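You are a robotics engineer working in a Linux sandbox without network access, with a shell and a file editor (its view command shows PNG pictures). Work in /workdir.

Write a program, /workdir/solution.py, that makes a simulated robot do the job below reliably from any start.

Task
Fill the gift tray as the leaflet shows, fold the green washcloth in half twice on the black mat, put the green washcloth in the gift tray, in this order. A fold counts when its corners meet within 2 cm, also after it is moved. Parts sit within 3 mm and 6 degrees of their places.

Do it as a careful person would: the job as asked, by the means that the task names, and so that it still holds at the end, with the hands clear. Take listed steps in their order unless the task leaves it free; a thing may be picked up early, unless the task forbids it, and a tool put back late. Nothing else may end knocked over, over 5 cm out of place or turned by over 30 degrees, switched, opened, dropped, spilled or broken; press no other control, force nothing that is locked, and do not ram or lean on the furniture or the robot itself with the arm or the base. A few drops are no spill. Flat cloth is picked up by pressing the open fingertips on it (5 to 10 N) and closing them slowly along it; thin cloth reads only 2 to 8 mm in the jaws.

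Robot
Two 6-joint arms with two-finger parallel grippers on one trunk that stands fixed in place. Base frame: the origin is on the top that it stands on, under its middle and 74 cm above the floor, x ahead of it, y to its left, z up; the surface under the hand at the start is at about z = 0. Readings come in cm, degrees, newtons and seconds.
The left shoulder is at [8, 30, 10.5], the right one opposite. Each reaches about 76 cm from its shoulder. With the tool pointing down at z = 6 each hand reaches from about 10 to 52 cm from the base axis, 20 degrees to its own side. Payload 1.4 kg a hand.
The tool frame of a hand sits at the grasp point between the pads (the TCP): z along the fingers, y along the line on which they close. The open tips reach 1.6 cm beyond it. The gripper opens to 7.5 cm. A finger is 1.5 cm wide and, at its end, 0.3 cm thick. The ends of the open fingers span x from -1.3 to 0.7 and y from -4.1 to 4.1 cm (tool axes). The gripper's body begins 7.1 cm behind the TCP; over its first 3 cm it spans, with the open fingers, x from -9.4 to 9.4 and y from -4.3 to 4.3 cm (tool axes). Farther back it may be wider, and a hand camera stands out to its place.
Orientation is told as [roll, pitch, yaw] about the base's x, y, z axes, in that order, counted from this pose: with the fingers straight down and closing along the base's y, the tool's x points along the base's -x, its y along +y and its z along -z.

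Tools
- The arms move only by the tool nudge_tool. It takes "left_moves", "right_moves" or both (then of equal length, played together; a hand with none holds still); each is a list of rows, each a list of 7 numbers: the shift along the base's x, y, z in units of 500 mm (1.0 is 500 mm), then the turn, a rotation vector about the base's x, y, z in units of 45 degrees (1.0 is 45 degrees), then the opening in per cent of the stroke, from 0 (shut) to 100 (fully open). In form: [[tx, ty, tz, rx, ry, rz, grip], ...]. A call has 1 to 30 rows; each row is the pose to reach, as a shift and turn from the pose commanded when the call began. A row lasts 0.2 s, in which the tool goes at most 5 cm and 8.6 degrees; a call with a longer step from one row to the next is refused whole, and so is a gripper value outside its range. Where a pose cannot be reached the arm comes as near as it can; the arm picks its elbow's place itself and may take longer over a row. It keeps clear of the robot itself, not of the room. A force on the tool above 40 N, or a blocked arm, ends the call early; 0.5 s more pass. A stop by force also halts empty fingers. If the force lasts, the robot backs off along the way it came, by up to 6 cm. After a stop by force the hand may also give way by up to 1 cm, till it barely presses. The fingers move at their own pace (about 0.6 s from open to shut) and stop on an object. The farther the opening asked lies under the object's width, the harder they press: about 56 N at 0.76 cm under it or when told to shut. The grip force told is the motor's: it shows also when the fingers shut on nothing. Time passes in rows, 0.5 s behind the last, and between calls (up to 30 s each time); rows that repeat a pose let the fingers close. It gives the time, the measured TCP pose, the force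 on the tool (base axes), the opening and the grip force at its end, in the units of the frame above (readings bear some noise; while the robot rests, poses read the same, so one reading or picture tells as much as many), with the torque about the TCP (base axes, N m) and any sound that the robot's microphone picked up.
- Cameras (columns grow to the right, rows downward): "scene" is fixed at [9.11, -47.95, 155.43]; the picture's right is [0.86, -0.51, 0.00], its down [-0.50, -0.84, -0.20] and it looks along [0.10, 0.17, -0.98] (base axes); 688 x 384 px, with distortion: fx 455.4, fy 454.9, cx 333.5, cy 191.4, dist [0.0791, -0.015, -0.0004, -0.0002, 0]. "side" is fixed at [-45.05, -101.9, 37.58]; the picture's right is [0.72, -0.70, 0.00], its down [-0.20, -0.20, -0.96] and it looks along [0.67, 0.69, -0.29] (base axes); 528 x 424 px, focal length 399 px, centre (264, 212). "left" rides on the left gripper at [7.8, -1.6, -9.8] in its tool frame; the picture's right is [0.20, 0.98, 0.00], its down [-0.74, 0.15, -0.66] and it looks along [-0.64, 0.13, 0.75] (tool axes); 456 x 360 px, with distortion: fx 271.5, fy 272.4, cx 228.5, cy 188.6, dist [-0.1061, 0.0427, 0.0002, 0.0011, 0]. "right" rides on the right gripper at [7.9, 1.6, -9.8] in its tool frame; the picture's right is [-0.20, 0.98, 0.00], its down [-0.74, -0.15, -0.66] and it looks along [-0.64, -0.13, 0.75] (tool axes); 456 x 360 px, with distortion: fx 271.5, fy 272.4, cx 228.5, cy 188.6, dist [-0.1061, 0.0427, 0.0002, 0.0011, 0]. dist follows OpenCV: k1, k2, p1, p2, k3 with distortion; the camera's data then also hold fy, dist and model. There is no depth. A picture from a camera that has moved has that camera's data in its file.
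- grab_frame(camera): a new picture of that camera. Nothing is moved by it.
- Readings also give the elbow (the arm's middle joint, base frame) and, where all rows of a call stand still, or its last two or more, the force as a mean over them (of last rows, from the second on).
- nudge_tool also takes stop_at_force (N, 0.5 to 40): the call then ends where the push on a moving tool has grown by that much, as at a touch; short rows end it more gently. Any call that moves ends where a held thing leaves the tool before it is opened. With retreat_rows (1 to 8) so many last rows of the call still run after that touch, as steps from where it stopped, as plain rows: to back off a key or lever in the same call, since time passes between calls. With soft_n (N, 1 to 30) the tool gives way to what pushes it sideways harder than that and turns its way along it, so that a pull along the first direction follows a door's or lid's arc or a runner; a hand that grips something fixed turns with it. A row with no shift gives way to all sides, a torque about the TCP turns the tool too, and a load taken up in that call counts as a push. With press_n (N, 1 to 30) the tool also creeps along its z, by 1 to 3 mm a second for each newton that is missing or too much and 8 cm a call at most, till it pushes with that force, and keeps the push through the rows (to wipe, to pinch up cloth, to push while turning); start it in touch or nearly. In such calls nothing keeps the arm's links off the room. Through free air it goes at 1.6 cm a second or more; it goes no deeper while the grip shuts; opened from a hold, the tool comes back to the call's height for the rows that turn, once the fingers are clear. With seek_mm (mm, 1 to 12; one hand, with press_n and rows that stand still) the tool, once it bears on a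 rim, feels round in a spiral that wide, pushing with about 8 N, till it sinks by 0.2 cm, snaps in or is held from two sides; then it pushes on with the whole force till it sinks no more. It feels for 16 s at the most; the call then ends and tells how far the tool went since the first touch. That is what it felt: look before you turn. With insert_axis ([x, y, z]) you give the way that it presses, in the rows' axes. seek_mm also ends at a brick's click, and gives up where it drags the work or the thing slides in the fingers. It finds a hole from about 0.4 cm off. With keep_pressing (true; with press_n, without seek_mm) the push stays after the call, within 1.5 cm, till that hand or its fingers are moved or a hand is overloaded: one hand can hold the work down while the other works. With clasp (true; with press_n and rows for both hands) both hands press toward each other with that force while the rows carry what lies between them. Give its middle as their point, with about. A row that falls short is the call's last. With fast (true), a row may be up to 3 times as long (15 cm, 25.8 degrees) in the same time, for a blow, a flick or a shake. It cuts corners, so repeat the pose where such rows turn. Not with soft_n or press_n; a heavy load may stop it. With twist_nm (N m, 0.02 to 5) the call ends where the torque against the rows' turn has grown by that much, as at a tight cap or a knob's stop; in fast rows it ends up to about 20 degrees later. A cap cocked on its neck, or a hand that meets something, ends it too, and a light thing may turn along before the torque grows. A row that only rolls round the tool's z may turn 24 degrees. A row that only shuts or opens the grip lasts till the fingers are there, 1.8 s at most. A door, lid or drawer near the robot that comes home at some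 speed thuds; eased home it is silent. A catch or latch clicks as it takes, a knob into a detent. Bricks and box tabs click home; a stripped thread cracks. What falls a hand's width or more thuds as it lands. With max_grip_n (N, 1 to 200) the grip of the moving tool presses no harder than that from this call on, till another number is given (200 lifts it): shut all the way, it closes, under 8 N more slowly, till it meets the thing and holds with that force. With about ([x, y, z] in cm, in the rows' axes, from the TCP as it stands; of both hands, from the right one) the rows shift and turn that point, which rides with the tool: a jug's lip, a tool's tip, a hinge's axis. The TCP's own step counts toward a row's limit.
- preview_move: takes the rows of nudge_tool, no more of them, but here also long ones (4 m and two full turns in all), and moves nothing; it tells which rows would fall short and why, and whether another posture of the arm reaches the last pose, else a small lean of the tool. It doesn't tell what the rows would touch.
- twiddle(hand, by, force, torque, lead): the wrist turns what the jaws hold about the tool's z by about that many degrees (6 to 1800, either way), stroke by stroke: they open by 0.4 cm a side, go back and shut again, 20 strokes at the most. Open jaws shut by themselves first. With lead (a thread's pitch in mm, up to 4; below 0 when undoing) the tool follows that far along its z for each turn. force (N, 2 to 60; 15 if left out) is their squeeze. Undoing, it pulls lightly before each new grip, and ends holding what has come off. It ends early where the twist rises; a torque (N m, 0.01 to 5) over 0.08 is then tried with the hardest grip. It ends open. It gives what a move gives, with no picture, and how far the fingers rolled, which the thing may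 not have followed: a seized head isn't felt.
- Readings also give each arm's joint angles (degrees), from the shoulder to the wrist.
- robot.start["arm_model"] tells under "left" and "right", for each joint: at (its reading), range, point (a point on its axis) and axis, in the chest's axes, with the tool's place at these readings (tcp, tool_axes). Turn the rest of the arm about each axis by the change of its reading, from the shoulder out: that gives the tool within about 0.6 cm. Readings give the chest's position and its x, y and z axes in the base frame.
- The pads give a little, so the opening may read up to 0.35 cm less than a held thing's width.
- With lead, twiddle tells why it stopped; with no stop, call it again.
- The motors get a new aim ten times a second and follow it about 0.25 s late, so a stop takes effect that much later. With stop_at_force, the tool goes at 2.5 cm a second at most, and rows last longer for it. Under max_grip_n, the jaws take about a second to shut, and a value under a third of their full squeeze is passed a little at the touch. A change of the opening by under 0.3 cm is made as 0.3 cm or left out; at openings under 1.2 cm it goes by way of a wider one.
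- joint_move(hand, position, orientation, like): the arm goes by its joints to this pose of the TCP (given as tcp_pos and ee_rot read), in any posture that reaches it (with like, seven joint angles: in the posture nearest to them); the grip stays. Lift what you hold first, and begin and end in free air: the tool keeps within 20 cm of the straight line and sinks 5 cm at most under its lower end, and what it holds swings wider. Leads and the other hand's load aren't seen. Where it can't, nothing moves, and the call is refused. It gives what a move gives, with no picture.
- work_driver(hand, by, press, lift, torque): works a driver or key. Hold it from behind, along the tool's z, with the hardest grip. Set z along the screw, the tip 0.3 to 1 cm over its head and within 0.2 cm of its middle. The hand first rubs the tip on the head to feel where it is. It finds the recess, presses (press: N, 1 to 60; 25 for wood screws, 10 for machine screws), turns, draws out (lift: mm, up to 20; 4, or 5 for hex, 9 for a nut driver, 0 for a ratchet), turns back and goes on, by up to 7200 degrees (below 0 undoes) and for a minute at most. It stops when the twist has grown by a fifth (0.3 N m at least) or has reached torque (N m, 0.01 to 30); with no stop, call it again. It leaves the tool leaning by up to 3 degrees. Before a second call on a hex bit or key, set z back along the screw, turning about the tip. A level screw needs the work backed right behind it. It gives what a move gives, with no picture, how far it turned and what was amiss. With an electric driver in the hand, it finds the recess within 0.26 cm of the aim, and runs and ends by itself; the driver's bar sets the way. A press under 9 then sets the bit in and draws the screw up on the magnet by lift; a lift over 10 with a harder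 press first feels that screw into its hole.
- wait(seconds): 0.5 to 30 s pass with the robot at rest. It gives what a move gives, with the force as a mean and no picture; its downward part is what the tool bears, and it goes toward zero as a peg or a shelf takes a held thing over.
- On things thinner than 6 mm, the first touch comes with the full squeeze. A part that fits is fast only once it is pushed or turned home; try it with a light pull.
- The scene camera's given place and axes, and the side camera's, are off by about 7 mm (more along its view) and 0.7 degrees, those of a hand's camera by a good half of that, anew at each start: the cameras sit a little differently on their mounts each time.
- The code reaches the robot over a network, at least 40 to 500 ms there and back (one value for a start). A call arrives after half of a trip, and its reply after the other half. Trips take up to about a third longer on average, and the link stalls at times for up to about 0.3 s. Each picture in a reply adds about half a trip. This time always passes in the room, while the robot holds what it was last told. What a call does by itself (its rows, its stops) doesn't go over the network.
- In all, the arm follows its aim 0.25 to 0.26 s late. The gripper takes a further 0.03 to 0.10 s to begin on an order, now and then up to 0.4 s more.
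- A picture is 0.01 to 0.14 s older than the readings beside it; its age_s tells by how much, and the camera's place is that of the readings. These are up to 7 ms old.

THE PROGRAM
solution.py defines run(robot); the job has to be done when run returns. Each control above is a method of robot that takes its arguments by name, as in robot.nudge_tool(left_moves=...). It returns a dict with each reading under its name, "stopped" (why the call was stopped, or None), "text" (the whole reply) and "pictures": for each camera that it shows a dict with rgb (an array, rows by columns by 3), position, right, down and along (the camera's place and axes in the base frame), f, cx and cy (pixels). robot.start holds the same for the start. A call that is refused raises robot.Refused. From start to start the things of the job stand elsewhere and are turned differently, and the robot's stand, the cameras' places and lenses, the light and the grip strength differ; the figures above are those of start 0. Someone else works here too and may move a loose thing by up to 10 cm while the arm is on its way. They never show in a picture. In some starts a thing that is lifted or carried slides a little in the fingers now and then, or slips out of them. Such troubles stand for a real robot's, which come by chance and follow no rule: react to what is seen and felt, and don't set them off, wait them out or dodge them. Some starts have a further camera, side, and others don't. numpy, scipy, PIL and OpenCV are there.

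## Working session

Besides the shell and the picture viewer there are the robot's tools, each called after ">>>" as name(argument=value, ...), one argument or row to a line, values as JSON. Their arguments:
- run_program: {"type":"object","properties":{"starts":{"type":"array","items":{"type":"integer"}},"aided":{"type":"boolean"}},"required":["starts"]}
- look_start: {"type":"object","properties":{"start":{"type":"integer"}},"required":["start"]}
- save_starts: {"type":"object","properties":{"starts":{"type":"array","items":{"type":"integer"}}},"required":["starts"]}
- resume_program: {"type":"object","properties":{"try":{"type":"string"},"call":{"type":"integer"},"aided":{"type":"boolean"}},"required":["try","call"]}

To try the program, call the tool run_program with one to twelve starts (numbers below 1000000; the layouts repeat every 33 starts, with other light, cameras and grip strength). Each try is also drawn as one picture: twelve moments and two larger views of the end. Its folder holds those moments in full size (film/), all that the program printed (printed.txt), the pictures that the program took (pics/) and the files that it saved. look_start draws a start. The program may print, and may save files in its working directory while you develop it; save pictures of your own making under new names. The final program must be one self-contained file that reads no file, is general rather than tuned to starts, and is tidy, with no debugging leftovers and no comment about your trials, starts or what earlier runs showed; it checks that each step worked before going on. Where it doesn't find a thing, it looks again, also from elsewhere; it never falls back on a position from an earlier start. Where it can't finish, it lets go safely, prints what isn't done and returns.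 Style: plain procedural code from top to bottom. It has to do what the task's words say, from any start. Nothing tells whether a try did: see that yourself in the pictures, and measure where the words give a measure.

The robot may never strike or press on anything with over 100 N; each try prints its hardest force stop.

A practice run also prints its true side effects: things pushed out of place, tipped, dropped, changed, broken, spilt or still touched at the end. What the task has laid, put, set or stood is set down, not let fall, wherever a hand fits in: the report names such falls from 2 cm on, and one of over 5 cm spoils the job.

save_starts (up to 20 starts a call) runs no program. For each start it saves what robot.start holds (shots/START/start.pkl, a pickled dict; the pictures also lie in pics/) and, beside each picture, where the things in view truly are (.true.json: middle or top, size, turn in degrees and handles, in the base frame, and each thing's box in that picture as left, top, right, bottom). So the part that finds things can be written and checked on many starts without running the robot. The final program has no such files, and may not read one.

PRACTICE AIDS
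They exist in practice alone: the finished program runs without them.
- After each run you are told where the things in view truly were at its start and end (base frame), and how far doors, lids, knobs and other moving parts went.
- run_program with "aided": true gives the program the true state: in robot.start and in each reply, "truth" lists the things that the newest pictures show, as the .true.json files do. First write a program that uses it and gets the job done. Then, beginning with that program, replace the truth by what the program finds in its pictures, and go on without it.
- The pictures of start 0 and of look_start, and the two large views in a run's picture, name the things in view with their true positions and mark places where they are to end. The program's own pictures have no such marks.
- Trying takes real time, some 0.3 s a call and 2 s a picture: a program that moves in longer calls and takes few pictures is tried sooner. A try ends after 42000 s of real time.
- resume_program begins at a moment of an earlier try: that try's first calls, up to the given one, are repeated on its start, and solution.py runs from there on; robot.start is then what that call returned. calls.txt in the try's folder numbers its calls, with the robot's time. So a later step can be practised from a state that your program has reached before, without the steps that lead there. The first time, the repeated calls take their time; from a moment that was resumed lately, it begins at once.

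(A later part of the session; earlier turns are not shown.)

```bash
cd /workdir && cat src/c_motion.py src/x5.py src/xlib.py src/dev.py src/w_run.py
```

```text
# ---------------------------------------------------------------- keeping clear

def hand_balls(hand, opening):
    """The hand as balls (x, y, z, radius) in the tool's frame."""
    balls = []
    for z, back, thick in ((1.6, -0.6, 0.3), (0.4, -1.5, 0.5), (-0.8, -2.4, 0.7), (-2, -3.3, 1.0),
                           (-3.4, -5.2, 1.5), (-4.8, -9.4, 2.1), (-7, -9.4, 2.2)):
        for x in np.linspace(back, 0.8, int(2.5 - back / 1.5)):
            balls += [[x, side * (opening / 2 + y), z, 0] for side in (1, -1) for y in (0, thick)]
    balls += [[x, y, -7.6, 1.3] for x in (-8, -4.4, -1) for y in (-4, 0, 4)]
    balls += [[-4.4, 0, z, 3.3] for z in (-10, -13, -16.5)]
    camera = state.mount[hand][:3, 3]
    balls += [[*point, 0.7] for point in np.linspace([-1, 0, -11], camera, 4, endpoint=False)]
    return np.array(balls + [[*camera, 1.9]])


def to_post(points, foot, radius, height, axis=UP):
    along = (points - foot) @ axis
    out = np.linalg.norm(points - foot - along[..., None] * axis, axis=-1) - radius
    above = abs(along - height / 2) - height / 2
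    return np.hypot(np.maximum(out, 0), np.maximum(above, 0)) + np.minimum(np.maximum(out, above), 0)


def to_box(points, pose, size):
    beyond = abs((points - pose[:3, 3]) @ pose[:3, :3]) - np.asarray(size) / 2
    return np.linalg.norm(np.maximum(beyond, 0), axis=-1) + np.minimum(beyond.max(-1), 0)


def to_rod(points, first, last, radius):
    along = (last - first)[..., None, :]
    offset = points - first[..., None, :]
    share = np.clip((offset * along).sum(-1) / (along ** 2).sum(-1), 0, 1)
    return np.linalg.norm(offset - share[..., None] * along, axis=-1) - radius


def clearance(hand, poses, opening, skip=(), load=None):
    """The least distance from the arm, and from what it holds, to the things around."""
    joints = joints_of(hand, poses)
    shoulder, elbow, wrist, centre = arm_points(hand, joints)
    balls = hand_balls(hand, opening)
    if load is not None:
        balls = np.vstack([balls, load])
    forward = tilted(arm_plane(joints[..., 0])[0], joints[..., 1:4].sum(-1) + ELBOW_OFFSET - np.pi / 2)
    arm = np.stack([centre + 6.5 * forward, wrist, (2 * wrist + elbow) / 3, (wrist + 2 * elbow) / 3], -2)
    own = apply(poses, balls[:, :3])
    points, radii = np.concatenate([own, arm], -2), np.r_[balls[:, 3], [4.2] * 4]
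    away = [to_post(points, np.zeros(3), MAST_RADIUS, 150)]
    away += [to_post(points, part.foot, SIZES[part.kind][0],
                     SIZES[part.kind][1] + WICK * (part.kind in CANDLES), part.axis)
             for part in state.parts if not any(part is other for other in skip)]
    away += [to_box(points, *box) for name, box in obstacles().items() if name not in skip]
    itself = np.minimum(to_rod(own, shoulder, elbow, 4.0), to_post(own, state.base[hand] * [1, 1, 0], 5.0, 13))
    return np.minimum((np.min(away, 0) - radii).min(-1), (itself - balls[:, 3]).min(-1))


def obstacles():
    boxes = {'tray': (shifted(flat_pose(known('tray')), UP * TRAY_SIZE[2] / 2), TRAY_SIZE)}
    for hand, base in state.base.items():
        boxes[hand + ' foot'] = make_pose(base * [1, 1, 0], np.eye(3)), FOOT_SIZE
    if state.leaflet is not None:
        boxes['leaflet'] = state.leaflet, LEAFLET_SIZE
    return boxes


# ---------------------------------------------------------------- moving

def between(first, last, count):
    """Evenly spaced poses after the first, up to the last."""
    shares = np.arange(1, count + 1)[:, None] / count
    turns = Rotation.from_rotvec(shares * turn_between(first, last), degrees=True).as_matrix()
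    return make_pose(first[:3, 3] + shares * (last[:3, 3] - first[:3, 3]), turns @ first[:3, :3])


def eased(hand, poses):
    """The poses, tipped outward or inward by as little as brings them within reach."""
    poses = np.array(poses)
    leans = np.radians(sorted(np.arange(-30, 70), key=abs))
    for k in np.flatnonzero(~reachable(hand, poses)):
        sideways = arm_plane(joints_of(hand, poses[k])[0])[1]
        turns = Rotation.from_rotvec(-leans[:, None] * sideways).as_matrix()
        options = make_pose(poses[k, :3, 3], turns @ poses[k, :3, :3])
        poses[k] = options[reachable(hand, options).argmax()]
    return poses


def follow(paths, opening=None, step=3.5, hold=0, **options):
    """Moves the hands together through their lists of poses; returns why it stopped, if so."""
    reads = {hand: np.concatenate([[read_pose(hand)], pose_from(hand, read_joints(hand, np.array(path)))])
             for hand, path in paths.items()}
    sizes = np.max([np.maximum(np.linalg.norm(np.diff(read[:, :3, 3], axis=0), axis=1) / step,
                               np.linalg.norm(turn_between(read[:-1], read[1:]), axis=1) / 7.5)
                    for read in reads.values()], 0)
    counts = np.maximum(np.ceil(sizes), 1).astype(int)
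    dense = {hand: np.concatenate([read[:1]] + [between(*leg) for leg in zip(read, read[1:], counts)]
                                  + [read[-1:]] * hold) for hand, read in reads.items()}
    if opening is not None:
        state.opening.update({hand: opening for hand in paths})
    for first in range(0, counts.sum() + hold, 30):
        rows = {hand: rows_for(poses[first], poses[first + 1:first + 31], state.opening[hand])
                for hand, poses in dense.items()}
        if nudge(rows, **options):
            break
    return state.reading['stopped']


def rows_for(origin, poses, openings):
    grips = np.clip(np.broadcast_to(openings, len(poses)) / OPEN * 100, 0, 100)
    return np.column_stack([(poses[:, :3, 3] - origin[:3, 3]) / 50, turn_between(origin, poses) / 45, grips])


def nudge(rows, **options):
    moves = {hand + '_moves': np.round(table, 5).tolist() for hand, table in rows.items()}
    state.reading = state.robot.nudge_tool(**moves, **options)
    return state.reading['stopped']


def grip(hands, openings, **options):
    """Works the fingers through these openings while the hands stand still."""
    state.opening.update({hand: openings[-1] for hand in hands})
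    still = np.tile(np.eye(4), (len(openings), 1, 1))
    return nudge({hand: rows_for(np.eye(4), still, np.array(openings)) for hand in hands}, **options)


def nudge_by(hand, shift, **options):
    return follow({hand: [shifted(hand_pose(hand), shift)]}, **options)


def settle(hand, pose, within):
    """Makes up for the joints' sag and friction till the hand is this near to the pose."""
    for _ in range(3):
        here = hand_pose(hand)
        if np.linalg.norm(here[:3, 3] - pose[:3, 3]) < within and np.linalg.norm(turn_between(here, pose)) < 1:
            break
        follow({hand: [pose]})


def aim(view, pose):
    """The goal that brings the hand to a pose that was measured in its latest picture."""
    return hand_pose(view.camera) @ np.linalg.inv(tool_in(view)) @ pose


def swing_path(hand, first, last, height):
    """Up to this height, round the arm's base, and down to the last pose."""
    raised = eased(hand, [shifted(pose, UP * max(height - pose[2, 3], 0)) for pose in (first, last)])
    joints = joints_of(hand, raised)
    offsets = raised[:, :3, 3] - state.base[hand]
    polar = np.column_stack([np.hypot(offsets[:, 0], offsets[:, 1]),
                             np.arctan2(offsets[:, 1], offsets[:, 0]), raised[:, 2, 3]])
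    radius, angle, level = np.linspace(*polar, 61).T
    places = (state.base[hand] + radius[:, None] * arm_plane(angle)[0]) * [1, 1, 0] + level[:, None] * UP
    across = make_pose(places, pose_from(hand, np.linspace(*joints, 61))[:, :3, :3])
    legs = [np.concatenate([[first], between(first, raised[0], 15)]), across,
            np.concatenate([raised[1:], between(raised[1], last, 15)])]
    return [eased(hand, leg) for leg in legs]


def thinned(leg):
    """As few of a fine path's poses as make rows of a brisk length."""
    lengths = np.maximum(np.linalg.norm(np.diff(leg[:, :3, 3], axis=0), axis=1) / 3.0,
                         np.linalg.norm(turn_between(leg[:-1], leg[1:]), axis=1) / 6.3)
    gone = np.r_[0, np.cumsum(lengths)]
    marks = np.linspace(0, gone[-1], int(np.ceil(gone[-1] - 0.02)) + 1)[1:]
    return list(leg[abs(gone - marks[:, None]).argmin(1)])


def plan_travel(hand, goal, skip=(), load=None):
    """A way to the goal at the lowest height that keeps clear of everything."""
    here, opening = hand_pose(hand), state.opening[hand]
    ends = clearance(hand, np.array([here, goal]), opening, skip, load)
    best_room, best = -np.inf, None
    for height in np.arange(min(here[2, 3], goal[2, 3]), 26, 1.5):
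        up, across, down = legs = swing_path(hand, here, goal, height)
        room = min(clearance(hand, up, opening, skip, load).min() - min(ends[0] - 0.3, 1.0),
                   clearance(hand, across, opening, skip, load).min() - min(ends.min() + 1.0, 1.8),
                   clearance(hand, down, opening, skip, load).min() - min(ends[1] - 0.3, 1.0))
        if room > best_room + 0.05:
            best_room, best = room, legs
        if room >= 0:
            break
    up, across, down = (thinned(leg) for leg in best)
    return up + up[-1:] + across + (across[-1:] if down else []) + down + [goal]


def travel(goals, opening=None, skip=(), load=None):
    """Takes one or both hands through free air to their goals."""
    if opening is not None:
        state.opening.update({hand: opening for hand in goals})
    paths = {hand: plan_travel(hand, goal, skip, load) for hand, goal in goals.items()}
    length = max(len(path) for path in paths.values())
    return follow({hand: path + path[-1:] * (length - len(path)) for hand, path in paths.items()})


def heading(hand, point):
    """Yaw in degrees of the way from the arm's base to the point."""
    offset = np.asarray(point)[..., :2] - state.base[hand][:2]
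    return np.degrees(np.arctan2(offset[..., 1], offset[..., 0]))


def tip_pose(p, yaw, lean, u=None, tilt=0):
    R = tool_pose(np.zeros(3), yaw, lean)[:3, :3]
    if u is not None: R = Rotation.from_rotvec(np.cross(u, UP) * tilt, degrees=True).as_matrix() @ R
    return make_pose(np.array(p, float) - 1.4 * R[:, 2], R)
def tips(h): return apply(hand_pose(h), [0, 0, 1.4])
def pinch(spec, tag, force=7, m=1.2, dz=0, tmax=0):
    """spec: hand -> (edge point, inward, depth, yaw, lean)"""
    H = list(spec); d = spec[H[0]][2]; g = min(d + m, 7.5)
    def at(h, gap, z=0):
        E, u, d, yaw, lean = spec[h]; t = min(np.degrees(np.arcsin(min(dz / max(gap, .01), 1))), tmax); r = np.radians(t); gap = max(gap, .8)
        return tip_pose(E * [1, 1, 0] + u * (d - gap / 2 * np.cos(r)) + UP * (z + max(gap / 2 * np.sin(r), .6 * dz - gap / 2 * np.sin(r))), yaw, lean, u, t)
    travel({h: at(h, g, 3) for h in H}, g)
    for h in H: look(h)
    follow({h: [at(h, g, 0.7)] for h in H})
    grip(H, [g] * 4, press_n=force)
    log('touch', *[tips(h) - spec[h][0] * [1, 1, 0] for h in H])
    for _ in range(4):
        g0 = max(finger_gap(h) for h in H); gs = np.r_[np.linspace(g0, 1.6, max(int((g0 - 1.6) / 0.35), 0) + 1)[1:], 0]
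        rows = {h: rows_for(at(h, g0), np.array([at(h, x if x else min(g0, 1.6)) for x in gs]), gs) for h in H}
        state.opening.update({h: 0 for h in H})
        if not nudge(rows, press_n=force): break
    log('pinched', tag, *[(tips(h) - spec[h][0] * [1, 1, 0], finger_gap(h)) for h in H])
    if tag != 'f1': cloth(tag + ' pinch', H[:1])
def go(paths, **k):
    for _ in range(3):
        if not follow(paths, **k): return
        cut = min(int(np.argmin([np.linalg.norm(p[:3, 3] - hand_pose(h)[:3, 3]) for p in paths[h]])) for h in paths)
        paths = {h: paths[h][min(cut + 1, len(paths[h]) - 1):] for h in paths}
def let_go(H, g=3):
    rows = {h: rows_for(np.eye(4), make_pose(np.array([.1, .2, .3, 1, 2.5, 5, 7])[:, None] * UP, np.eye(3)), np.array([1.4, 2.2, g, g, g, g, g])) for h in H}
    state.opening.update({h: g for h in H})
    if nudge(rows): follow({h: eased(h, [shifted(hand_pose(h), UP * 6)]) for h in H})
def arc(h, p, q, yl, height, ts):
    return list(eased(h, [tip_pose(p + (q - p) * t + UP * height * min(1, 2.5 * t, 2.5 * (1 - t)), *yl) for t in ts]))
def MAIN(robot):
    dev_setup(robot); dev_calibrate(); v = VARIANTS.index(START); X = np.array([1., 0, 0]); Y = np.array([0, 1., 0])
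    d = 3.1; c = cloth('start'); ts = np.linspace(0, 1, 17)[1:]; K = dict(left=(3, 0), right=(2, 1))
    spec = {h: (c[a] - SIDE[h] * Y * 1.2, -X, d, -90 * SIDE[h], 18) for h, (a, b) in K.items()}
    pinch(spec, 'f1'); P = {h: tips(h) for h in K}
    land = lambda h, c: c[K[h][1]] * [1, 1, 0] - SIDE[h] * Y * 1.3 - Y * .3 + X * (d - 1.4) + UP * 1.3
    go({h: arc(h, P[h], land(h, c), spec[h][3:], 8, ts[:12]) for h in K}); c = cloth('f1 mid', ['left', 'right'])
    go({h: arc(h, P[h], land(h, c), spec[h][3:], 8, ts[12:]) for h in K}); log('tips', *[tips(h) - c[K[h][1]] for h in K])
    let_go(list(K))
    travel({'left': tool_pose([22, 12, 13], -50, 12), 'right': tool_pose([22, -20, 13], 50, 12)}, OPEN); c = cloth('F1', ['left', 'right', 'scene'])
    travel({'right': tool_pose([30, -36, 13], 0, 5)}); h = 'left'
    off, d = 6, 4
    end = lambda c, a, b: (c[a] + c[b]) / 2 * [1, 1, 0] + X * off
    pinch({h: (end(c, 0, 3), -Y, d, 0, 3)}, 'f2', m=1.5, dz=0.5, tmax=10); p = tips(h); land = lambda c: end(c, 1, 2) + Y * (d - 1.5) - X * .3 + UP * 2
    go({h: arc(h, p, land(c), (0, 4), 9, ts[:12])}); c = cloth('f2 mid', ['left'])
    go({h: arc(h, p, land(c), (0, 4), 9, ts[12:])}); log('tips', tips(h) - end(c, 1, 2))
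    let_go([h])
    travel({'left': tool_pose([30, 36, 13], 0, 5)}); travel({'right': tool_pose([24, -9, 13], 45, 5)}, OPEN); c = cloth('F2', ['right', 'scene']); h = 'right'
    off, d, H, tmax, tmid, rel = [(4, 4.5, 5, 25, 15, 'rev'), (4, 4.5, 7, 25, 15, 'rev'), (4, 4.5, 9, 25, 15, 'lift'), (6.5, 4.5, 5, 25, 15, 'rev'), (6.5, 4.5, 7, 25, 15, 'lift'), (6.5, 4.5, 14.5, 25, -35, 'rev'),
        (2.5, 4.5, 7, 25, 15, 'rev'), (4, 3.8, 7, 32, 15, 'rev'), (4, 4.5, 14.5, 25, 10, 'rev'), ('c', 4.8, 7, 30, 15, 'rev'), ('c', 4.8, 19.5, 30, -30, 'rev'), (5.2, 5.2, 6, 25, 15, 'rev')][v]
    corner = np.r_[c[:, :2].min(0) * .7 + c[:, :2].mean(0) * .3, 0]; bay = apply(flat_pose(known('tray')), BAY_CENTRE); lean = 5
    if off == 'c': E, u, yaw, L, goal = corner, unit(X + Y), -45, 19.5 - d, bay + [-7.5, -7.5, 0]
    else: E, u, yaw, L, goal = corner + X * off, Y, 0, 14.3 - d, bay + [-8 + off, -7.2, 0]
    pinch({h: (E, u, d, yaw, lean)}, 'tr', 7, 1.5, 1.25, tmax); p = tips(h); q = goal + u * (d - .5) + UP * 1.3
    if H > 10:
        A = np.radians(np.arange(15, 91, 15)); bow = lambda a: np.array([np.cos(a), np.sin(a)]) * (0.5 + 0.5 / (np.cos(a) + np.sin(a)))
        up = [p + u * L * (1 - bow(a)[0]) * .7 + UP * L * bow(a)[1] for a in A]; top = H - L - .5
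        down = [q + u * (L * (1 - bow(a)[0]) * .85) + UP * L * bow(a)[1] for a in A[::-1]]
        path = up + [up[-1] + UP * top] + list(np.linspace(up[-1], down[0], 9)[1:] + UP * top); tilts = list(np.linspace(tmax, tmid, 7)[1:]) + [tmid] * 9
        rest = [down[0] + UP * top / 2] + down + [q]; tilts2 = [tmid] + list(np.linspace(tmid, 10, 7))
    else:
        at = lambda P, z: P * [1, 1, 0] + UP * z
        if off == 'c': mid = q + u * 9; path = [at(p, H / 2 + 1), at(p + [3, -1, 0], H), at(p + [9, -3, 0], H), at(mid + [2, 5, 0], H), at(mid, H)]
        else: mid = q + u * 8; path = [at(p + [.7, 0, 0], H / 2 + 1), at(p + [2.5, -1, 0], H), at(p * [0, 1, 0] + X * q[0] - Y * 5, H), at(mid, H)]
        tilts = [tmax] + [(tmax + tmid) / 2] + [tmid] * 3; rest = [at(q + u * 4, H * .7 + .5), at(q + u * 1.5, 3.2), q]; tilts2 = [tmid, 12, 10]
    go({h: list(eased(h, [tip_pose(x, yaw, lean, u, t) for x, t in zip(path, tilts)]))}, step=2); cloth('tr mid', ['right', 'side'])
    go({h: list(eased(h, [tip_pose(x, yaw, lean, u, t) for x, t in zip(rest, tilts2)]))}, step=2); cloth('tr land', ['right'])
    if rel == 'lift': let_go([h], 4)
    else:
        grip([h], [0] * 2, press_n=4); log('set down', tips(h) - goal)
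        gs = np.linspace(1.3, d + 1, 9); state.opening[h] = d + 1
        nudge({h: rows_for(np.eye(4), make_pose(-(gs[:, None] - .8) / 2 * u, np.eye(3)), gs)}); cloth('tr open', ['right'])
        nudge_by(h, UP * 7, step=2)
    travel({'right': tool_pose([28, -29, 14], 10, 5)}, OPEN); c = cloth('END', ['right', 'scene'])
    k = c[0] * [1, 1, 0]; travel({h: tip_pose(k + [2, 2, 6], 0, 5)}, 1.5); follow({h: [tip_pose(k + [2, 2, 2.2], 0, 5)]}, step=1.5); grip([h], [1.5] * 6, press_n=8); nudge_by(h, UP * 8, step=2); cloth('PAT', ['right'])
VARIANTS = [0, 1, 2, 4, 5, 6, 7, 8, 9, 10, 11, 12]
def dev_setup(robot):
    start_up(robot)
    for h in SIDE: register_fingers(make_view(h, robot.start['pictures'][h]))
    global DY
    DY = dy = 30 if START % 33 in (13, 19, 24) else 0
    state.estimate[SLOT['tray']] = [28.8, -32 + dy, 0]; state.estimate[SLOT['mat']] = [29.8, 1.5 + dy, 0]
    u = unit(np.array([17, 0, 26.5])); state.leaflet = make_pose(np.array([55.7, -25 + dy, 13.3]), np.column_stack([np.cross([0, 1, 0], u), [0, 1, 0], u]))
    for t in true('votive glass') + sum([true(c + ' votive candle') for c in ('blue', 'purple', 'cream', 'pink')], []):
        state.parts.append(SimpleNamespace(foot=np.r_[t['centre'][:2], 0], radius=t['size'][0] / 2, height=t['size'][2], wick=0))
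    return dy
def mine(P): return apply(flat_pose(known('mat')) @ np.linalg.inv(flat_pose([29.8, 1.5 + DY, 0])), P)
def dev_calibrate():
    for k, (l, r) in enumerate([(((22, 17, 13), -30, 5), ((24, -16, 13), 30, 5)), (((38, 19, 12), -70, 10), ((36, -18, 13), 70, 15)), (((40, 15, 11), 0, 15), ((38, -12, 12), 10, 20))]):
        if DY: l, r = [(((26, 45, 13), 20, 5), ((22, 5, 13), 60, 10)), (((38, 45, 12), -40, 10), ((34, 0, 13), 70, 20)), (((38, 24, 11), 20, 15), ((24, 16, 12), 70, 25))][k]
        travel({'left': tool_pose(*l), 'right': tool_pose(*r)}, OPEN)
        for h in SIDE: register(look(h), sweep=45 if k == 0 else 0)
def cloth(tag, cams=('scene',)):
    TAG[0] = tag
    for c in cams: look(c)
    t = true('green washcloth')[0]; c = np.array(t['own_corners']); TAG[0] = ''
    d = np.linalg.norm(c[:, None] - c, axis=2)
    log('CLOTH', tag, c.tolist(), 'top', t['top_z'], 'open', t.get('lies_open'), 'f1 %.1f %.1f all %.1f' % (d[0, 3], d[1, 2], d.max()), 'outline', np.array(t['corners'])[:, :2].tolist())
    return mine(c)
# ======================= development wrapper (not part of the final program)
import os, pickle, builtins, traceback, time as _time
np.set_printoptions(precision=2, suppress=True, linewidth=220)
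_out = open('out.txt', 'w')
def log(*a): builtins.print(*a, file=_out, flush=True)
def print(*a, **k): log('PRINT', *a); builtins.print(*a, **k)
START = int(os.getcwd().split('start')[-1].split('_')[0]) if 'start' in os.getcwd() else 0
LOG = []; TRUTH = {}; TAG = ['']
def true(name): return TRUTH.get(name, [])
def snapshot(): return {k: pickle.loads(pickle.dumps(v)) for k, v in vars(state).items() if k not in ('robot', 'greys', 'reading', 'views')}
class Spy:
    def __init__(s, robot):
        s.robot = robot; s.start = robot.start; s.n = 0; s.last = s.lean(robot.start); s.see(robot.start)
        LOG.append(dict(kind='start', start={k: v for k, v in robot.start.items()}))
    def lean(s, r): return {k: v for k, v in r.items() if k not in ('pictures', 'truth', 'text', 'arm_model')}
    def see(s, r):
        if r.get('truth'):
            for n in {t['name'] for t in r['truth']}: TRUTH[n] = [t for t in r['truth'] if t['name'] == n]
    def __getattr__(s, name):
        if name == 'Refused': return s.robot.Refused
        def call(**k):
            t = _time.time(); r = getattr(s.robot, name)(**k); s.n += 1; s.see(r)
            if name == 'grab_frame':
                import inspect
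                who = '<'.join(f.function for f in inspect.stack(0)[1:5] if f.function not in ('look', 'call'))
                LOG.append(dict(kind='pic', n=s.n, cam=k['camera'], tag=TAG[0], who=who, pic=r['pictures'][k['camera']], truth=r.get('truth'), r=s.last, state=snapshot()))
                log(f"#{s.n} pic {k['camera']} {who}")
            elif name != 'preview_move':
                s.last = s.lean(r); hs = [h for h in SIDE if h + '_moves' in k] or list(SIDE)
                extra = r["text"].split("chest axes")[-1].split("]]", 1)[-1].replace("\n", " ").strip()[:260]
                n = len(k.get(hs[0] + '_moves', []))
                LOG.append(dict(kind='move', n=s.n, args=k, r=s.last, extra=extra))
                log(f"#{s.n} t={r['time_s']} {n}r {_time.time()-t:.0f}s", {a: b for a, b in k.items() if 'moves' not in a} or '', *[f"| {h[0]} {r[h+'_tcp_pos']} {r[h+'_ee_rot']} F{r[h+'_force']} g{r[h+'_finger_gap']}" for h in hs], r['stopped'] or '', extra)
            return r
        return call
def run(robot):
    try: MAIN(Spy(robot))
    except Exception: log(traceback.format_exc()); builtins.print('EXC', traceback.format_exc()[-300:])
    finally: pickle.dump(LOG, open('log.pkl', 'wb'))
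# ---------------------------------------------------------------- the job

def run(robot):
    start_up(robot)
    try:
        find_tray_and_mat()
        fill_tray()
    except GiveUp as reason:
        print('not done:', reason)
```

```bash
cd /workdir && cat build.sh && cat src/a_core.py src/b_fit.py
```

```text
#!/bin/bash
# build.sh            -> final program;  build.sh dev [exp.py] -> with logging wrapper
cd /workdir
if [ -z "$1" ]; then cat src/[a-w]_*.py | grep -v '^ *log(' | grep -v 'view.fit = fit' > solution.py
else (cat src/[a-w]_*.py; echo; echo "MAIN = globals().get('run')"; cat src/dev.py; [ -n "$2" ] && cat src/xlib.py src/$2) > solution.py; fi
python3 -m py_compile solution.py && echo built $(wc -l < solution.py) lines
"""Fill the gift tray, fold the washcloth twice and lay it in the tray.

Lengths are in cm. A pose is a 4 x 4 matrix in the base frame. The arms' readings are
a few degrees off, so every hand picture of the tray or the mat refines a model of that
error, and all poses below are true poses unless they are called 'read'.
"""
from itertools import combinations, permutations
from types import SimpleNamespace

import cv2
import numpy as np
from scipy.spatial.transform import Rotation

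# The robot.
SIDE = {'left': 1, 'right': -1}
UP = np.array([0.0, 0.0, 1.0])
POINTING_DOWN = np.diag([-1.0, 1.0, -1.0])
SHOULDER_RADIUS, UPPER_ARM, FOREARM, WRIST_LINK = 2.0, 26.4, 25.23, 7.46
WRIST_CENTRE = np.array([-4.4, 0.0, -16.5])
JOINT_LOW = np.radians([-140, -80, 14, -84, -80, -113])
JOINT_HIGH = np.radians([140, 110, 152, 84, 80, 113])
ELBOW_OFFSET = np.radians(13.75)
OPEN = 7.5
TIP = 1.6
REACH = 68
TABLE_BACK = -9
MAST_RADIUS = 4.8
FOOT_SIZE = np.array([7.5, 20.5, 4.0])

# The things of the job.
TRAY_SIZE = np.array([24.4, 28.4, 2.8])
TRAY_WALL = 0.6
STRIP_EDGE = -6.4
BAY_CENTRE = np.array([0.0, 3.6, 0.6])
RECESSES = np.array([[x, -10.3, 2.65] for x in (9.0, 3.0, -3.0, -9.0)])
RECESS_RADIUS = 2.59
MAT_SIZE = np.array([31.0, 32.0, 0.3])
LEAFLET_SIZE = np.array([32.0, 42.4, 1.0])
LEAFLET_SLOPE = np.radians(57)
DRAWING_CENTRE, DRAWING_SCALE = np.array([6.55, -10.1, 0.0]), 0.443
CLOTH_SIZE = np.array([28.3, 28.3, 0.6])
CANDLES = ('blue', 'purple', 'cream', 'pink')
SIZES = {'glass': (2.5, 3.5), **{colour: (2.07, 5.95) for colour in CANDLES}}
WICK, ROUNDING = 0.8, 0.05
GRIP_HEIGHT = {'glass': 3.2, **{colour: 5.2 for colour in CANDLES}}
SEAT_HEIGHT = {'glass': 1.6, **{colour: 2.15 for colour in CANDLES}}

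# Hue and its spread (degrees), least and greatest saturation, least brightness.
COLOURS = {'glass': (15, 17, 0.2, 2, 0.12), 'wood': (31, 6, 0.32, 2, 0.12),
           'cloth': (135, 45, 0.13, 2, 0.12), 'blue': (212, 14, 0.3, 2, 0.2),
           'purple': (265, 20, 0.25, 2, 0.2), 'pink': (339, 18, 0.2, 2, 0.25),
           'cream': (48, 18, 0.075, 0.3, 0.33)}

# What the pictures refine: name -> how far off it may be at first (cm and radians).
ARM_DOUBT = [1.0, 0.5, 0.5] + list(np.radians([0.4, 1.0, 0.6, 0.8, 0.6, 2.7, 2.2, 2.7]))
MOUNT_DOUBT = [0.4, 0.4, 0.4] + list(np.radians([0.6] * 3))
FIXED_DOUBT = [0.8, 0.8, 0.8] + list(np.radians([0.8] * 3))
PLACE_DOUBT = [2.5, 2.5, np.radians(4)]
DOUBT = {'left': ARM_DOUBT, 'right': ARM_DOUBT,
         'left camera': MOUNT_DOUBT, 'right camera': MOUNT_DOUBT,
         'scene camera': FIXED_DOUBT, 'side camera': FIXED_DOUBT,
         'tray': PLACE_DOUBT, 'mat': PLACE_DOUBT}
PLAY = [0.12, 0.12, 0.12] + list(np.radians([0.3] * 3))
SLOT = {name: np.arange(end - len(DOUBT[name]), end)
        for name, end in zip(DOUBT, np.cumsum([len(d) for d in DOUBT.values()]))}

state = SimpleNamespace()


class GiveUp(Exception):
    """A step cannot be finished."""


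# ---------------------------------------------------------------- poses and kinematics

def unit(vectors):
    return vectors / np.maximum(np.linalg.norm(vectors, axis=-1, keepdims=True), 1e-9)


def make_pose(position, rotation):
    shape = np.broadcast_shapes(np.shape(position)[:-1], np.shape(rotation)[:-2])
    pose = np.zeros(shape + (4, 4))
    pose[..., :3, :3], pose[..., :3, 3], pose[..., 3, 3] = rotation, position, 1.0
    return pose


def small_pose(six):
    return make_pose(six[:3], cv2.Rodrigues(np.array(six[3:], float))[0])


def flat_pose(place):
    return small_pose([place[0], place[1], 0.0, 0.0, 0.0, place[2]])


def tool_pose(position, yaw=0.0, lean=0.0):
    """The hand faces along yaw, camera behind; lean tips the fingers forward (degrees)."""
    angles = np.stack(np.broadcast_arrays(yaw, np.negative(lean)), -1)
    turn = Rotation.from_euler('ZY', angles, degrees=True).as_matrix()
    return make_pose(position, turn @ POINTING_DOWN)


def shifted(pose, shift):
    return make_pose(pose[..., :3, 3] + shift, pose[..., :3, :3])


def apply(pose, points):
    return np.asarray(points) @ np.swapaxes(pose[..., :3, :3], -1, -2) + (
        pose[:3, 3] if pose.ndim == 2 else pose[..., None, :3, 3])


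def turn_between(first, second):
    """Rotation vector in degrees that takes the first pose to the second."""
    turn = second[..., :3, :3] @ np.swapaxes(first[..., :3, :3], -1, -2)
    return Rotation.from_matrix(turn).as_rotvec(degrees=True)


def arm_plane(swing):
    """The outward and the sideways direction of an arm that is swung by this angle."""
    zero = np.zeros_like(swing)
    return (np.stack([np.cos(swing), np.sin(swing), zero], -1),
            np.stack([-np.sin(swing), np.cos(swing), zero], -1))


def tilted(outward, angle):
    return outward * np.sin(angle)[..., None] + UP * np.cos(angle)[..., None]


def joints_of(hand, pose):
    """Swing, shoulder, elbow, wrist pitch, wrist yaw and roll; the elbow is 0 out of reach."""
    tool_x, tool_z = pose[..., :3, 0], pose[..., :3, 2]
    wrist = pose[..., :3, 3] + pose[..., :3, :3] @ WRIST_CENTRE - state.base[hand]
    swing = np.arctan2(wrist[..., 1], wrist[..., 0])
    outward, sideways = arm_plane(swing)
    pitch = np.arctan2((tool_z * outward).sum(-1), tool_z[..., 2]) % (2 * np.pi)
    out = (wrist * outward).sum(-1) - SHOULDER_RADIUS - WRIST_LINK * np.sin(pitch)
    high = wrist[..., 2] - WRIST_LINK * np.cos(pitch)
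    cosine = (out ** 2 + high ** 2 - UPPER_ARM ** 2 - FOREARM ** 2) / (2 * UPPER_ARM * FOREARM)
    elbow = np.arccos(np.clip(cosine, -1, 1))
    shoulder = np.arctan2(out, high) - np.arctan2(FOREARM * np.sin(elbow),
                                                  UPPER_ARM + FOREARM * np.cos(elbow))
    unrolled = tilted(outward, pitch + np.pi / 2)
    roll = np.arctan2((tool_x * np.cross(tool_z, unrolled)).sum(-1), (tool_x * unrolled).sum(-1))
    return np.stack([swing, shoulder, elbow, pitch - shoulder - elbow - ELBOW_OFFSET,
                     np.arcsin(np.clip((tool_z * sideways).sum(-1), -1, 1)), roll], -1)


def arm_points(hand, joints):
    """Shoulder, elbow, wrist pitch axis and wrist centre."""
    outward = arm_plane(joints[..., 0])[0]
    forearm = joints[..., 1] + joints[..., 2]
    shoulder = state.base[hand] + SHOULDER_RADIUS * outward
    elbow = shoulder + UPPER_ARM * tilted(outward, joints[..., 1])
    wrist = elbow + FOREARM * tilted(outward, forearm)
    return shoulder, elbow, wrist, wrist + WRIST_LINK * tilted(
        outward, forearm + joints[..., 3] + ELBOW_OFFSET)


def pose_from(hand, joints):
    outward, sideways = arm_plane(joints[..., 0])
    pitch = joints[..., 1:4].sum(-1) + ELBOW_OFFSET
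    yaw, roll = joints[..., 4:5], joints[..., 5:6]
    tool_z = tilted(outward, pitch) * np.cos(yaw) + sideways * np.sin(yaw)
    unrolled = tilted(outward, pitch + np.pi / 2)
    tool_x = unrolled * np.cos(roll) + np.cross(tool_z, unrolled) * np.sin(roll)
    rotation = np.stack([tool_x, np.cross(tool_z, tool_x), tool_z], -1)
    return make_pose(arm_points(hand, joints)[3] - rotation @ WRIST_CENTRE, rotation)


def stand_error(hand, error):
    """The first five of an arm's errors shift and tilt its stand; the rest offset its joints."""
    foot = make_pose(state.base[hand] * [1, 1, 0], np.eye(3))
    return foot @ small_pose(np.r_[error[:5], 0.0]) @ np.linalg.inv(foot)


def true_from_read(hand, read, error):
    return stand_error(hand, error) @ pose_from(hand, joints_of(hand, read) + error[5:])


def read_joints(hand, pose):
    error = known(hand)
    return joints_of(hand, np.linalg.inv(stand_error(hand, error)) @ pose) - error[5:]


def reachable(hand, pose):
    joints = read_joints(hand, pose)
    return ((joints > JOINT_LOW) & (joints < JOINT_HIGH)).all(-1)


def known(name):
    return state.estimate[SLOT[name]]


def read_pose(hand):
    angles = state.reading[hand + '_ee_rot']
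    turn = Rotation.from_euler('xyz', angles, degrees=True).as_matrix()
    return make_pose(state.reading[hand + '_tcp_pos'], turn @ POINTING_DOWN)


def hand_pose(hand):
    return true_from_read(hand, read_pose(hand), known(hand))


def finger_gap(hand):
    return state.reading[hand + '_finger_gap']


# ---------------------------------------------------------------- pictures

def given_pose(picture):
    return make_pose(picture['position'],
                     np.column_stack([picture['right'], picture['down'], picture['along']]))


def make_view(camera, picture):
    """A picture with its lens, its best known pose, and which pixels the hand hides."""
    rgb = np.asarray(picture['rgb'], np.float32)[..., :3]
    lens = np.array([[picture['f'], 0, picture['cx']],
                     [0, picture.get('fy', picture['f']), picture['cy']], [0, 0, 1.0]])
    view = SimpleNamespace(camera=camera, rgb=rgb * white_balance(camera, rgb), lens=lens,
                           dist=np.array(picture.get('dist', np.zeros(5)), float),
                           given=given_pose(picture), hidden=np.zeros(rgb.shape[:2], np.uint8))
    view.hsv = cv2.cvtColor(cv2.GaussianBlur(view.rgb, (0, 0), 0.7) / 255, cv2.COLOR_RGB2HSV)
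    if camera in SIDE:
        view.read = view.given @ np.linalg.inv(state.mount[camera])
        view.gap = finger_gap(camera)
        for hull in hand_hulls(view.gap):
            cover(view.hidden, view, apply(np.linalg.inv(camera_in_tool(camera)), hull), 5)
    view.pose = camera_pose(view, state.estimate, np.zeros(6))
    return view


def look(camera):
    return make_view(camera, state.robot.grab_frame(camera=camera)['pictures'][camera])


def white_balance(camera, rgb):
    """Channel gains that make the table grey, from all of this camera's pictures so far."""
    pixels = cv2.blur(rgb, (5, 5))[::6, ::6].reshape(-1, 3)
    high, low = pixels.max(1), pixels.min(1)
    grey = pixels[(low > 0.72 * high) & (low > 90) & (high < 245)]
    state.greys[camera] = np.vstack([state.greys.get(camera, np.ones((1, 3))), grey])[-20000:]
    greys = state.greys[camera]
    return np.median(greys.mean(1, keepdims=True) / greys, 0).astype(np.float32)


def camera_in_tool(hand, estimate=None):
    estimate = state.estimate if estimate is None else estimate
    return state.mount[hand] @ small_pose(estimate[SLOT[hand + ' camera']])


def camera_pose(view, estimate, play):
    if view.camera not in SIDE:
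        return view.given @ small_pose(estimate[SLOT[view.camera + ' camera']] + 0.1 * play)
    tool = true_from_read(view.camera, view.read, estimate[SLOT[view.camera]])
    return tool @ small_pose(play) @ camera_in_tool(view.camera, estimate)


def tool_in(view):
    """Where the hand truly was when its camera took this picture."""
    return view.pose @ np.linalg.inv(camera_in_tool(view.camera))


def project(view, points):
    """Pixels of points given in the camera's frame; far off the picture if out of view."""
    flat = np.clip(points[..., :2] / np.maximum(points[..., 2:], 0.05), -30, 30)
    x, y = flat[..., 0], flat[..., 1]
    k1, k2, p1, p2, k3 = view.dist
    r2 = np.minimum(x * x + y * y, 2.0)
    gain = 1 + r2 * (k1 + r2 * (k2 + r2 * k3))
    bent = np.stack([x * gain + 2 * p1 * x * y + p2 * (r2 + 2 * x * x),
                     y * gain + 2 * p2 * x * y + p1 * (r2 + 2 * y * y)], -1)
    return bent * view.lens[[0, 1], [0, 1]] + view.lens[:2, 2]


def pixels_of(view, points):
    return project(view, (np.asarray(points) - view.pose[:3, 3]) @ view.pose[:3, :3])


def rays_of(view, pixels):
    flat = cv2.undistortPoints(np.array(pixels, float).reshape(-1, 1, 2), view.lens, view.dist)
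    return unit(np.column_stack([flat[:, 0], np.ones(len(flat))]) @ view.pose[:3, :3].T)


def sample(image, pixels, outside=0.0):
    where = pixels.reshape(len(pixels), -1, 2).astype(np.float32)
    values = cv2.remap(image, where, None, cv2.INTER_LINEAR, borderValue=(outside,) * 4)
    return values.reshape(pixels.shape[:-1] + image.shape[2:])


def in_sight(view, pixels):
    return sample(view.hidden.astype(np.float32), pixels, 1.0) < 0.01


def cover(mask, view, points, margin):
    """Marks the outline of a convex body, given in the camera's frame."""
    between = (points[:, None] + points) / 2
    outline = cv2.convexHull(project(view, between.reshape(-1, 3)).round().astype(np.int32))
    cv2.fillConvexPoly(mask, outline, 1)
    if margin:
        cv2.polylines(mask, [outline], True, 1, 2 * margin)


def hand_hulls(gap):
    """Convex pieces of the fingers and the palm, in the tool's frame."""
    tip = [[0.7, 0, 1.4], [-0.6, 0, 1.4], [0.7, 0.3, 1.4], [0.8, 0.7, -1.4], [0.8, 0, -2.2],
           [-3.3, 0, -2.2]]
    root = [[0.8, 0.7, -1.4], [0.8, 0, -1.4], [-3.3, 0, -2.2], [0.9, 2.2, -4.9], [0.9, 2.0, -6.8],
            [0.9, 0, -6.8], [-6, 0, -4.6], [-9.4, 0, -5.6], [-9.4, 2.0, -6.8]]
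    palm = [[x, y, z] for x in (-9, 0.3) for y in (-5, 5) for z in (-6.8, -9)]
    return [(np.array(piece) + [0, gap / 2, 0]) * [1, side, 1]
            for piece in (tip, root) for side in (1, -1)] + [np.array(palm)]


# ---------------------------------------------------------------- fitting edges
# An outline is an array with a row for each edge point: its place, the edge's direction,
# the direction across it, and the mix of red, green and blue that grows along the latter.

BRIGHTER = np.array([0.3, 0.5, 0.2])
LESS_BROWN = np.array([-0.5, 0.0, 1.0])


def straight_edge(first, last, across, tint, count):
    points = np.linspace(first, last, 2 * count + 1)[1::2]
    rest = np.array([unit(points[-1] - points[0]), across, tint])
    return np.concatenate([points[:, None], np.tile(rest, (count, 1, 1))], 1)


def round_edge(centre, radius, tint, count):
    outward, sideways = arm_plane(np.linspace(0, 2 * np.pi, count, endpoint=False))
    return np.stack([centre + radius * outward, sideways, outward, np.tile(tint, (count, 1))], 1)


def box_edge(size, eye, tint):
    """The outline of a flat box as seen from the eye."""
    edges = []
    for outward, sideways in zip(*arm_plane(np.arange(4) * np.pi / 2)):
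        middle, half = outward * size / 2, sideways * size * 0.485
        if (eye - middle) @ outward < 0:
            middle = middle + UP * size[2]
        edges.append(straight_edge(middle - half, middle + half, outward, tint, 48))
    return np.concatenate(edges)


def placed(pose, outline):
    moved = outline.copy()
    moved[:, :3] = outline[:, :3] @ pose[:3, :3].T
    moved[:, 0] += pose[:3, 3]
    return moved


def in_picture(view, outline):
    """Pixels of an outline given in the camera's frame, and the directions across it."""
    pixels = project(view, outline[:, 0])
    along = unit(project(view, outline[:, 0] + 0.01 * outline[:, 1]) - pixels)
    across = along[:, ::-1] * [-1, 1]
    outward = project(view, outline[:, 0] + 0.01 * outline[:, 2]) - pixels
    return pixels, across * np.sign((across * outward).sum(1))[:, None]


def find_edges(image, pixels, across, tint, reach):
    """How far across from each pixel the steepest rise lies, and how steep it is."""
    steps = np.arange(-reach - 1, reach + 1.01, 0.5)
    along = across[:, ::-1] * [-1, 1]
    line = pixels[:, None] + steps[:, None] * across[:, None]
    colours = sum(sample(image, line + side * along[:, None]) for side in (-1.5, 0, 1.5)) / 3
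    profile = (colours * tint[:, None]).sum(-1)
    slope = profile[:, 2:] - profile[:, :-2]
    best = np.clip(slope.argmax(1), 1, slope.shape[1] - 2)
    before, peak, after = (slope[np.arange(len(best)), best + k] for k in (-1, 0, 1))
    fine = (before - after) / np.minimum(2 * (before - 2 * peak + after), -1e-9)
    return steps[best + 1] + 0.5 * np.clip(fine, -1, 1), peak


def sweep_edges(view, pixels, across, tint, reach):
    """The shift and roll of the picture that best lays all points on edges, as their offsets."""
    soft = cv2.GaussianBlur(view.rgb, (0, 0), 1 + reach / 20)
    free = (1 - view.hidden)[..., None]
    slope_x, slope_y = np.gradient(soft, axis=1) * free, np.gradient(soft, axis=0) * free
    steps = np.linspace(-reach, reach, 25)
    shifts = np.stack(np.meshgrid(steps, steps), -1).reshape(-1, 1, 2)
    rolled = (pixels - pixels.mean(0))[:, ::-1] * [-1, 1]
    best_score, best = -np.inf, None
    for roll in np.radians(np.arange(-6, 6.1, 2)):
        moves = shifts + roll * rolled
        slope = (sample(slope_x, pixels + moves) * across[:, :1]
                 + sample(slope_y, pixels + moves) * across[:, 1:])
        score = np.clip((slope * tint).sum(-1), -2, 2).sum(1)
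        if score.max() > best_score:
            best_score, best = score.max(), moves[score.argmax()]
    return (best * across).sum(1)


def fit_outline(view, outline_for, guess, doubt, reaches, sweep=0, image=None, start=None):
    """Finds the values that lay outline_for(values), in the camera's frame, on the edges.

    Returns the values, their covariance, and how many of the points in sight fit.
    """
    image = cv2.GaussianBlur(view.rgb if image is None else image, (0, 0), 0.7)
    values, prior = guess if start is None else start, np.linalg.inv(doubt)
    for stage, reach in enumerate(([reaches[0]] if sweep else []) + list(reaches)):
        outline = outline_for(values)
        pixels, across = in_picture(view, outline)
        seen = in_sight(view, pixels)
        if seen.sum() < 8:
            return SimpleNamespace(values=guess, doubt=doubt, count=0, share=0.0)
        pixels, across, tint = pixels[seen], across[seen], outline[seen, 3]
        if sweep and stage == 0:
            offsets, trust = sweep_edges(view, pixels, across, tint, sweep), 1.0
        else:
            offsets, slope = find_edges(image, pixels, across, tint, reach)
            trust = np.clip((slope - 1) / 5, 0, 1) * in_sight(view, pixels + offsets[:, None] * across)
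        effect = np.column_stack([
            ((project(view, outline_for(values + step)[seen, 0]) - pixels) * across).sum(1) / 1e-5
            for step in 1e-5 * np.eye(len(values))])
        change, width = np.zeros(len(values)), reach / 3
        for _ in range(5):
            weight = trust / (1 + ((offsets - effect @ change) / width) ** 2) / (2 * width) ** 2
            normal = effect.T @ (effect * weight[:, None]) + prior
            change = np.linalg.solve(normal, effect.T @ (weight * offsets) - prior @ (values - guess))
        values = values + change
    fits = (abs(offsets - effect @ change) < 1.0) & (trust > 0.2)
    return SimpleNamespace(values=values, doubt=np.linalg.inv(normal), count=fits.sum(),
                           share=fits.mean())


# ---------------------------------------------------------------- calibration

def absorb(slots, fit):
    """Takes a fit of these slots of the estimate over, and what follows for the others."""
    count = len(slots)
    gain = state.doubt[:, slots] @ np.linalg.inv(state.doubt[np.ix_(slots, slots)])
    state.estimate = state.estimate + gain @ (fit.values[:count] - state.estimate[slots])
    doubt = state.doubt - gain @ (state.doubt[np.ix_(slots, slots)] - fit.doubt[:count, :count]) @ gain.T
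    state.doubt = (doubt + doubt.T) / 2


def finger_outline(gap):
    """Those edges of the fingers that the hand's camera sees against the background."""
    pieces = [([0.678, 0.299, 1.18], [0.775, 0.661, -1.32], [0, 1, 0], 10),
              ([0.784, 0.768, -1.67], [0.836, 1.9, -4.52], [0, 1, 0], 12),
              ([-0.75, 0, 1.17], [-3.1, 0, -2.03], [0, -1, 0], 12),
              ([0.45, 0, 1.38], [-0.35, 0, 1.41], [0, -1, 0], 4),
              ([0.67, 0.11, 1.38], [0.67, 0.16, 1.38], [0, 0, 1], 2)]
    edges = []
    for side in (1, -1):
        for first, last, across, count in pieces:
            first, last = ((np.array(end) + [0, gap / 2, 0]) * [1, side, 1] for end in (first, last))
            edges.append(straight_edge(first, last, np.array(across) * [1, side, 1], BRIGHTER, count))
    return np.concatenate(edges)


def register_fingers(view):
    """Finds from the open fingers' outline how the camera sits on the hand."""
    hand, outline = view.camera, finger_outline(view.gap)
    slots = SLOT[hand + ' camera']
    bare = SimpleNamespace(**{**vars(view), 'hidden': np.zeros_like(view.hidden)})
    fit = fit_outline(
        bare, lambda mount: placed(np.linalg.inv(state.mount[hand] @ small_pose(mount)), outline),
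        state.estimate[slots], state.doubt[np.ix_(slots, slots)], (25, 16, 10, 6, 3, 2, 2),
        image=np.repeat(view.rgb.max(2, keepdims=True), 3, 2))
    if fit.share > 0.7:
        absorb(slots, fit)
    return fit.share > 0.7


def tray_outline(eye):
    half = TRAY_SIZE[0] / 2 - TRAY_WALL
    edges = [box_edge(TRAY_SIZE, eye, LESS_BROWN)]
    if eye[1] < STRIP_EDGE:
        edges.append(straight_edge([-half, STRIP_EDGE, TRAY_SIZE[2]], [half, STRIP_EDGE, TRAY_SIZE[2]],
                                   [0, -1, 0], BRIGHTER, 40))
    for centre, glass in zip(RECESSES, state.seated):
        if glass is None:
            rim = round_edge(centre, RECESS_RADIUS, BRIGHTER, 40)
            to_eye = eye - rim[:, 0]
            edges.append(rim[(to_eye * rim[:, 2]).sum(1) < 0.9 * to_eye[:, 2]])
    return np.concatenate(edges)


def register(view, sweep=0):
    """Refines the view's pose and the whole estimate by the tray's and the mat's edges."""
    names = [view.camera + ' camera', 'tray', 'mat'] + [view.camera] * (view.camera in SIDE)
    slots = np.concatenate([SLOT[name] for name in names])
    eye = {name: apply(np.linalg.inv(flat_pose(known(name))), view.pose[:3, 3]) for name in ('tray', 'mat')}
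    outlines = {'tray': tray_outline(eye['tray']), 'mat': box_edge(MAT_SIZE, eye['mat'], BRIGHTER)}

    def outline_for(values):
        estimate = state.estimate.copy()
        estimate[slots] = values[:-6]
        into_camera = np.linalg.inv(camera_pose(view, estimate, values[-6:]))
        return np.concatenate([placed(into_camera @ flat_pose(estimate[SLOT[name]]), outline)
                               for name, outline in outlines.items()])

    doubt = np.diag(np.r_[np.zeros(len(slots)), np.square(PLAY)])
    doubt[:-6, :-6] = state.doubt[np.ix_(slots, slots)]
    fit = fit_outline(without(view, state.parts), outline_for, np.r_[state.estimate[slots], np.zeros(6)],
                      doubt, (12, 9, 6, 4, 2.5, 2, 2), sweep)
    view.fit = fit
    if fit.count < 40 or fit.share < 0.45:
        return False
    absorb(slots, fit)
    view.pose = camera_pose(view, state.estimate, fit.values[-6:])
    return True


def start_up(robot):
    start = robot.start
    state.robot, state.reading = robot, start
    state.base = {hand: np.r_[start['arm_model'][hand]['point'][0][:2], 0.0] + start['chest position']
                  for hand in SIDE}
    state.mount = {hand: np.linalg.inv(read_pose(hand)) @ given_pose(start['pictures'][hand])
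                   for hand in SIDE}
    state.opening = {hand: finger_gap(hand) for hand in SIDE}
    state.doubt = np.diag(np.square(np.concatenate(list(DOUBT.values()))))
    state.estimate = np.zeros(len(state.doubt))
    state.greys = {}
    state.parts, state.leaflet = [], None
    state.seated = [None] * len(RECESSES)
```

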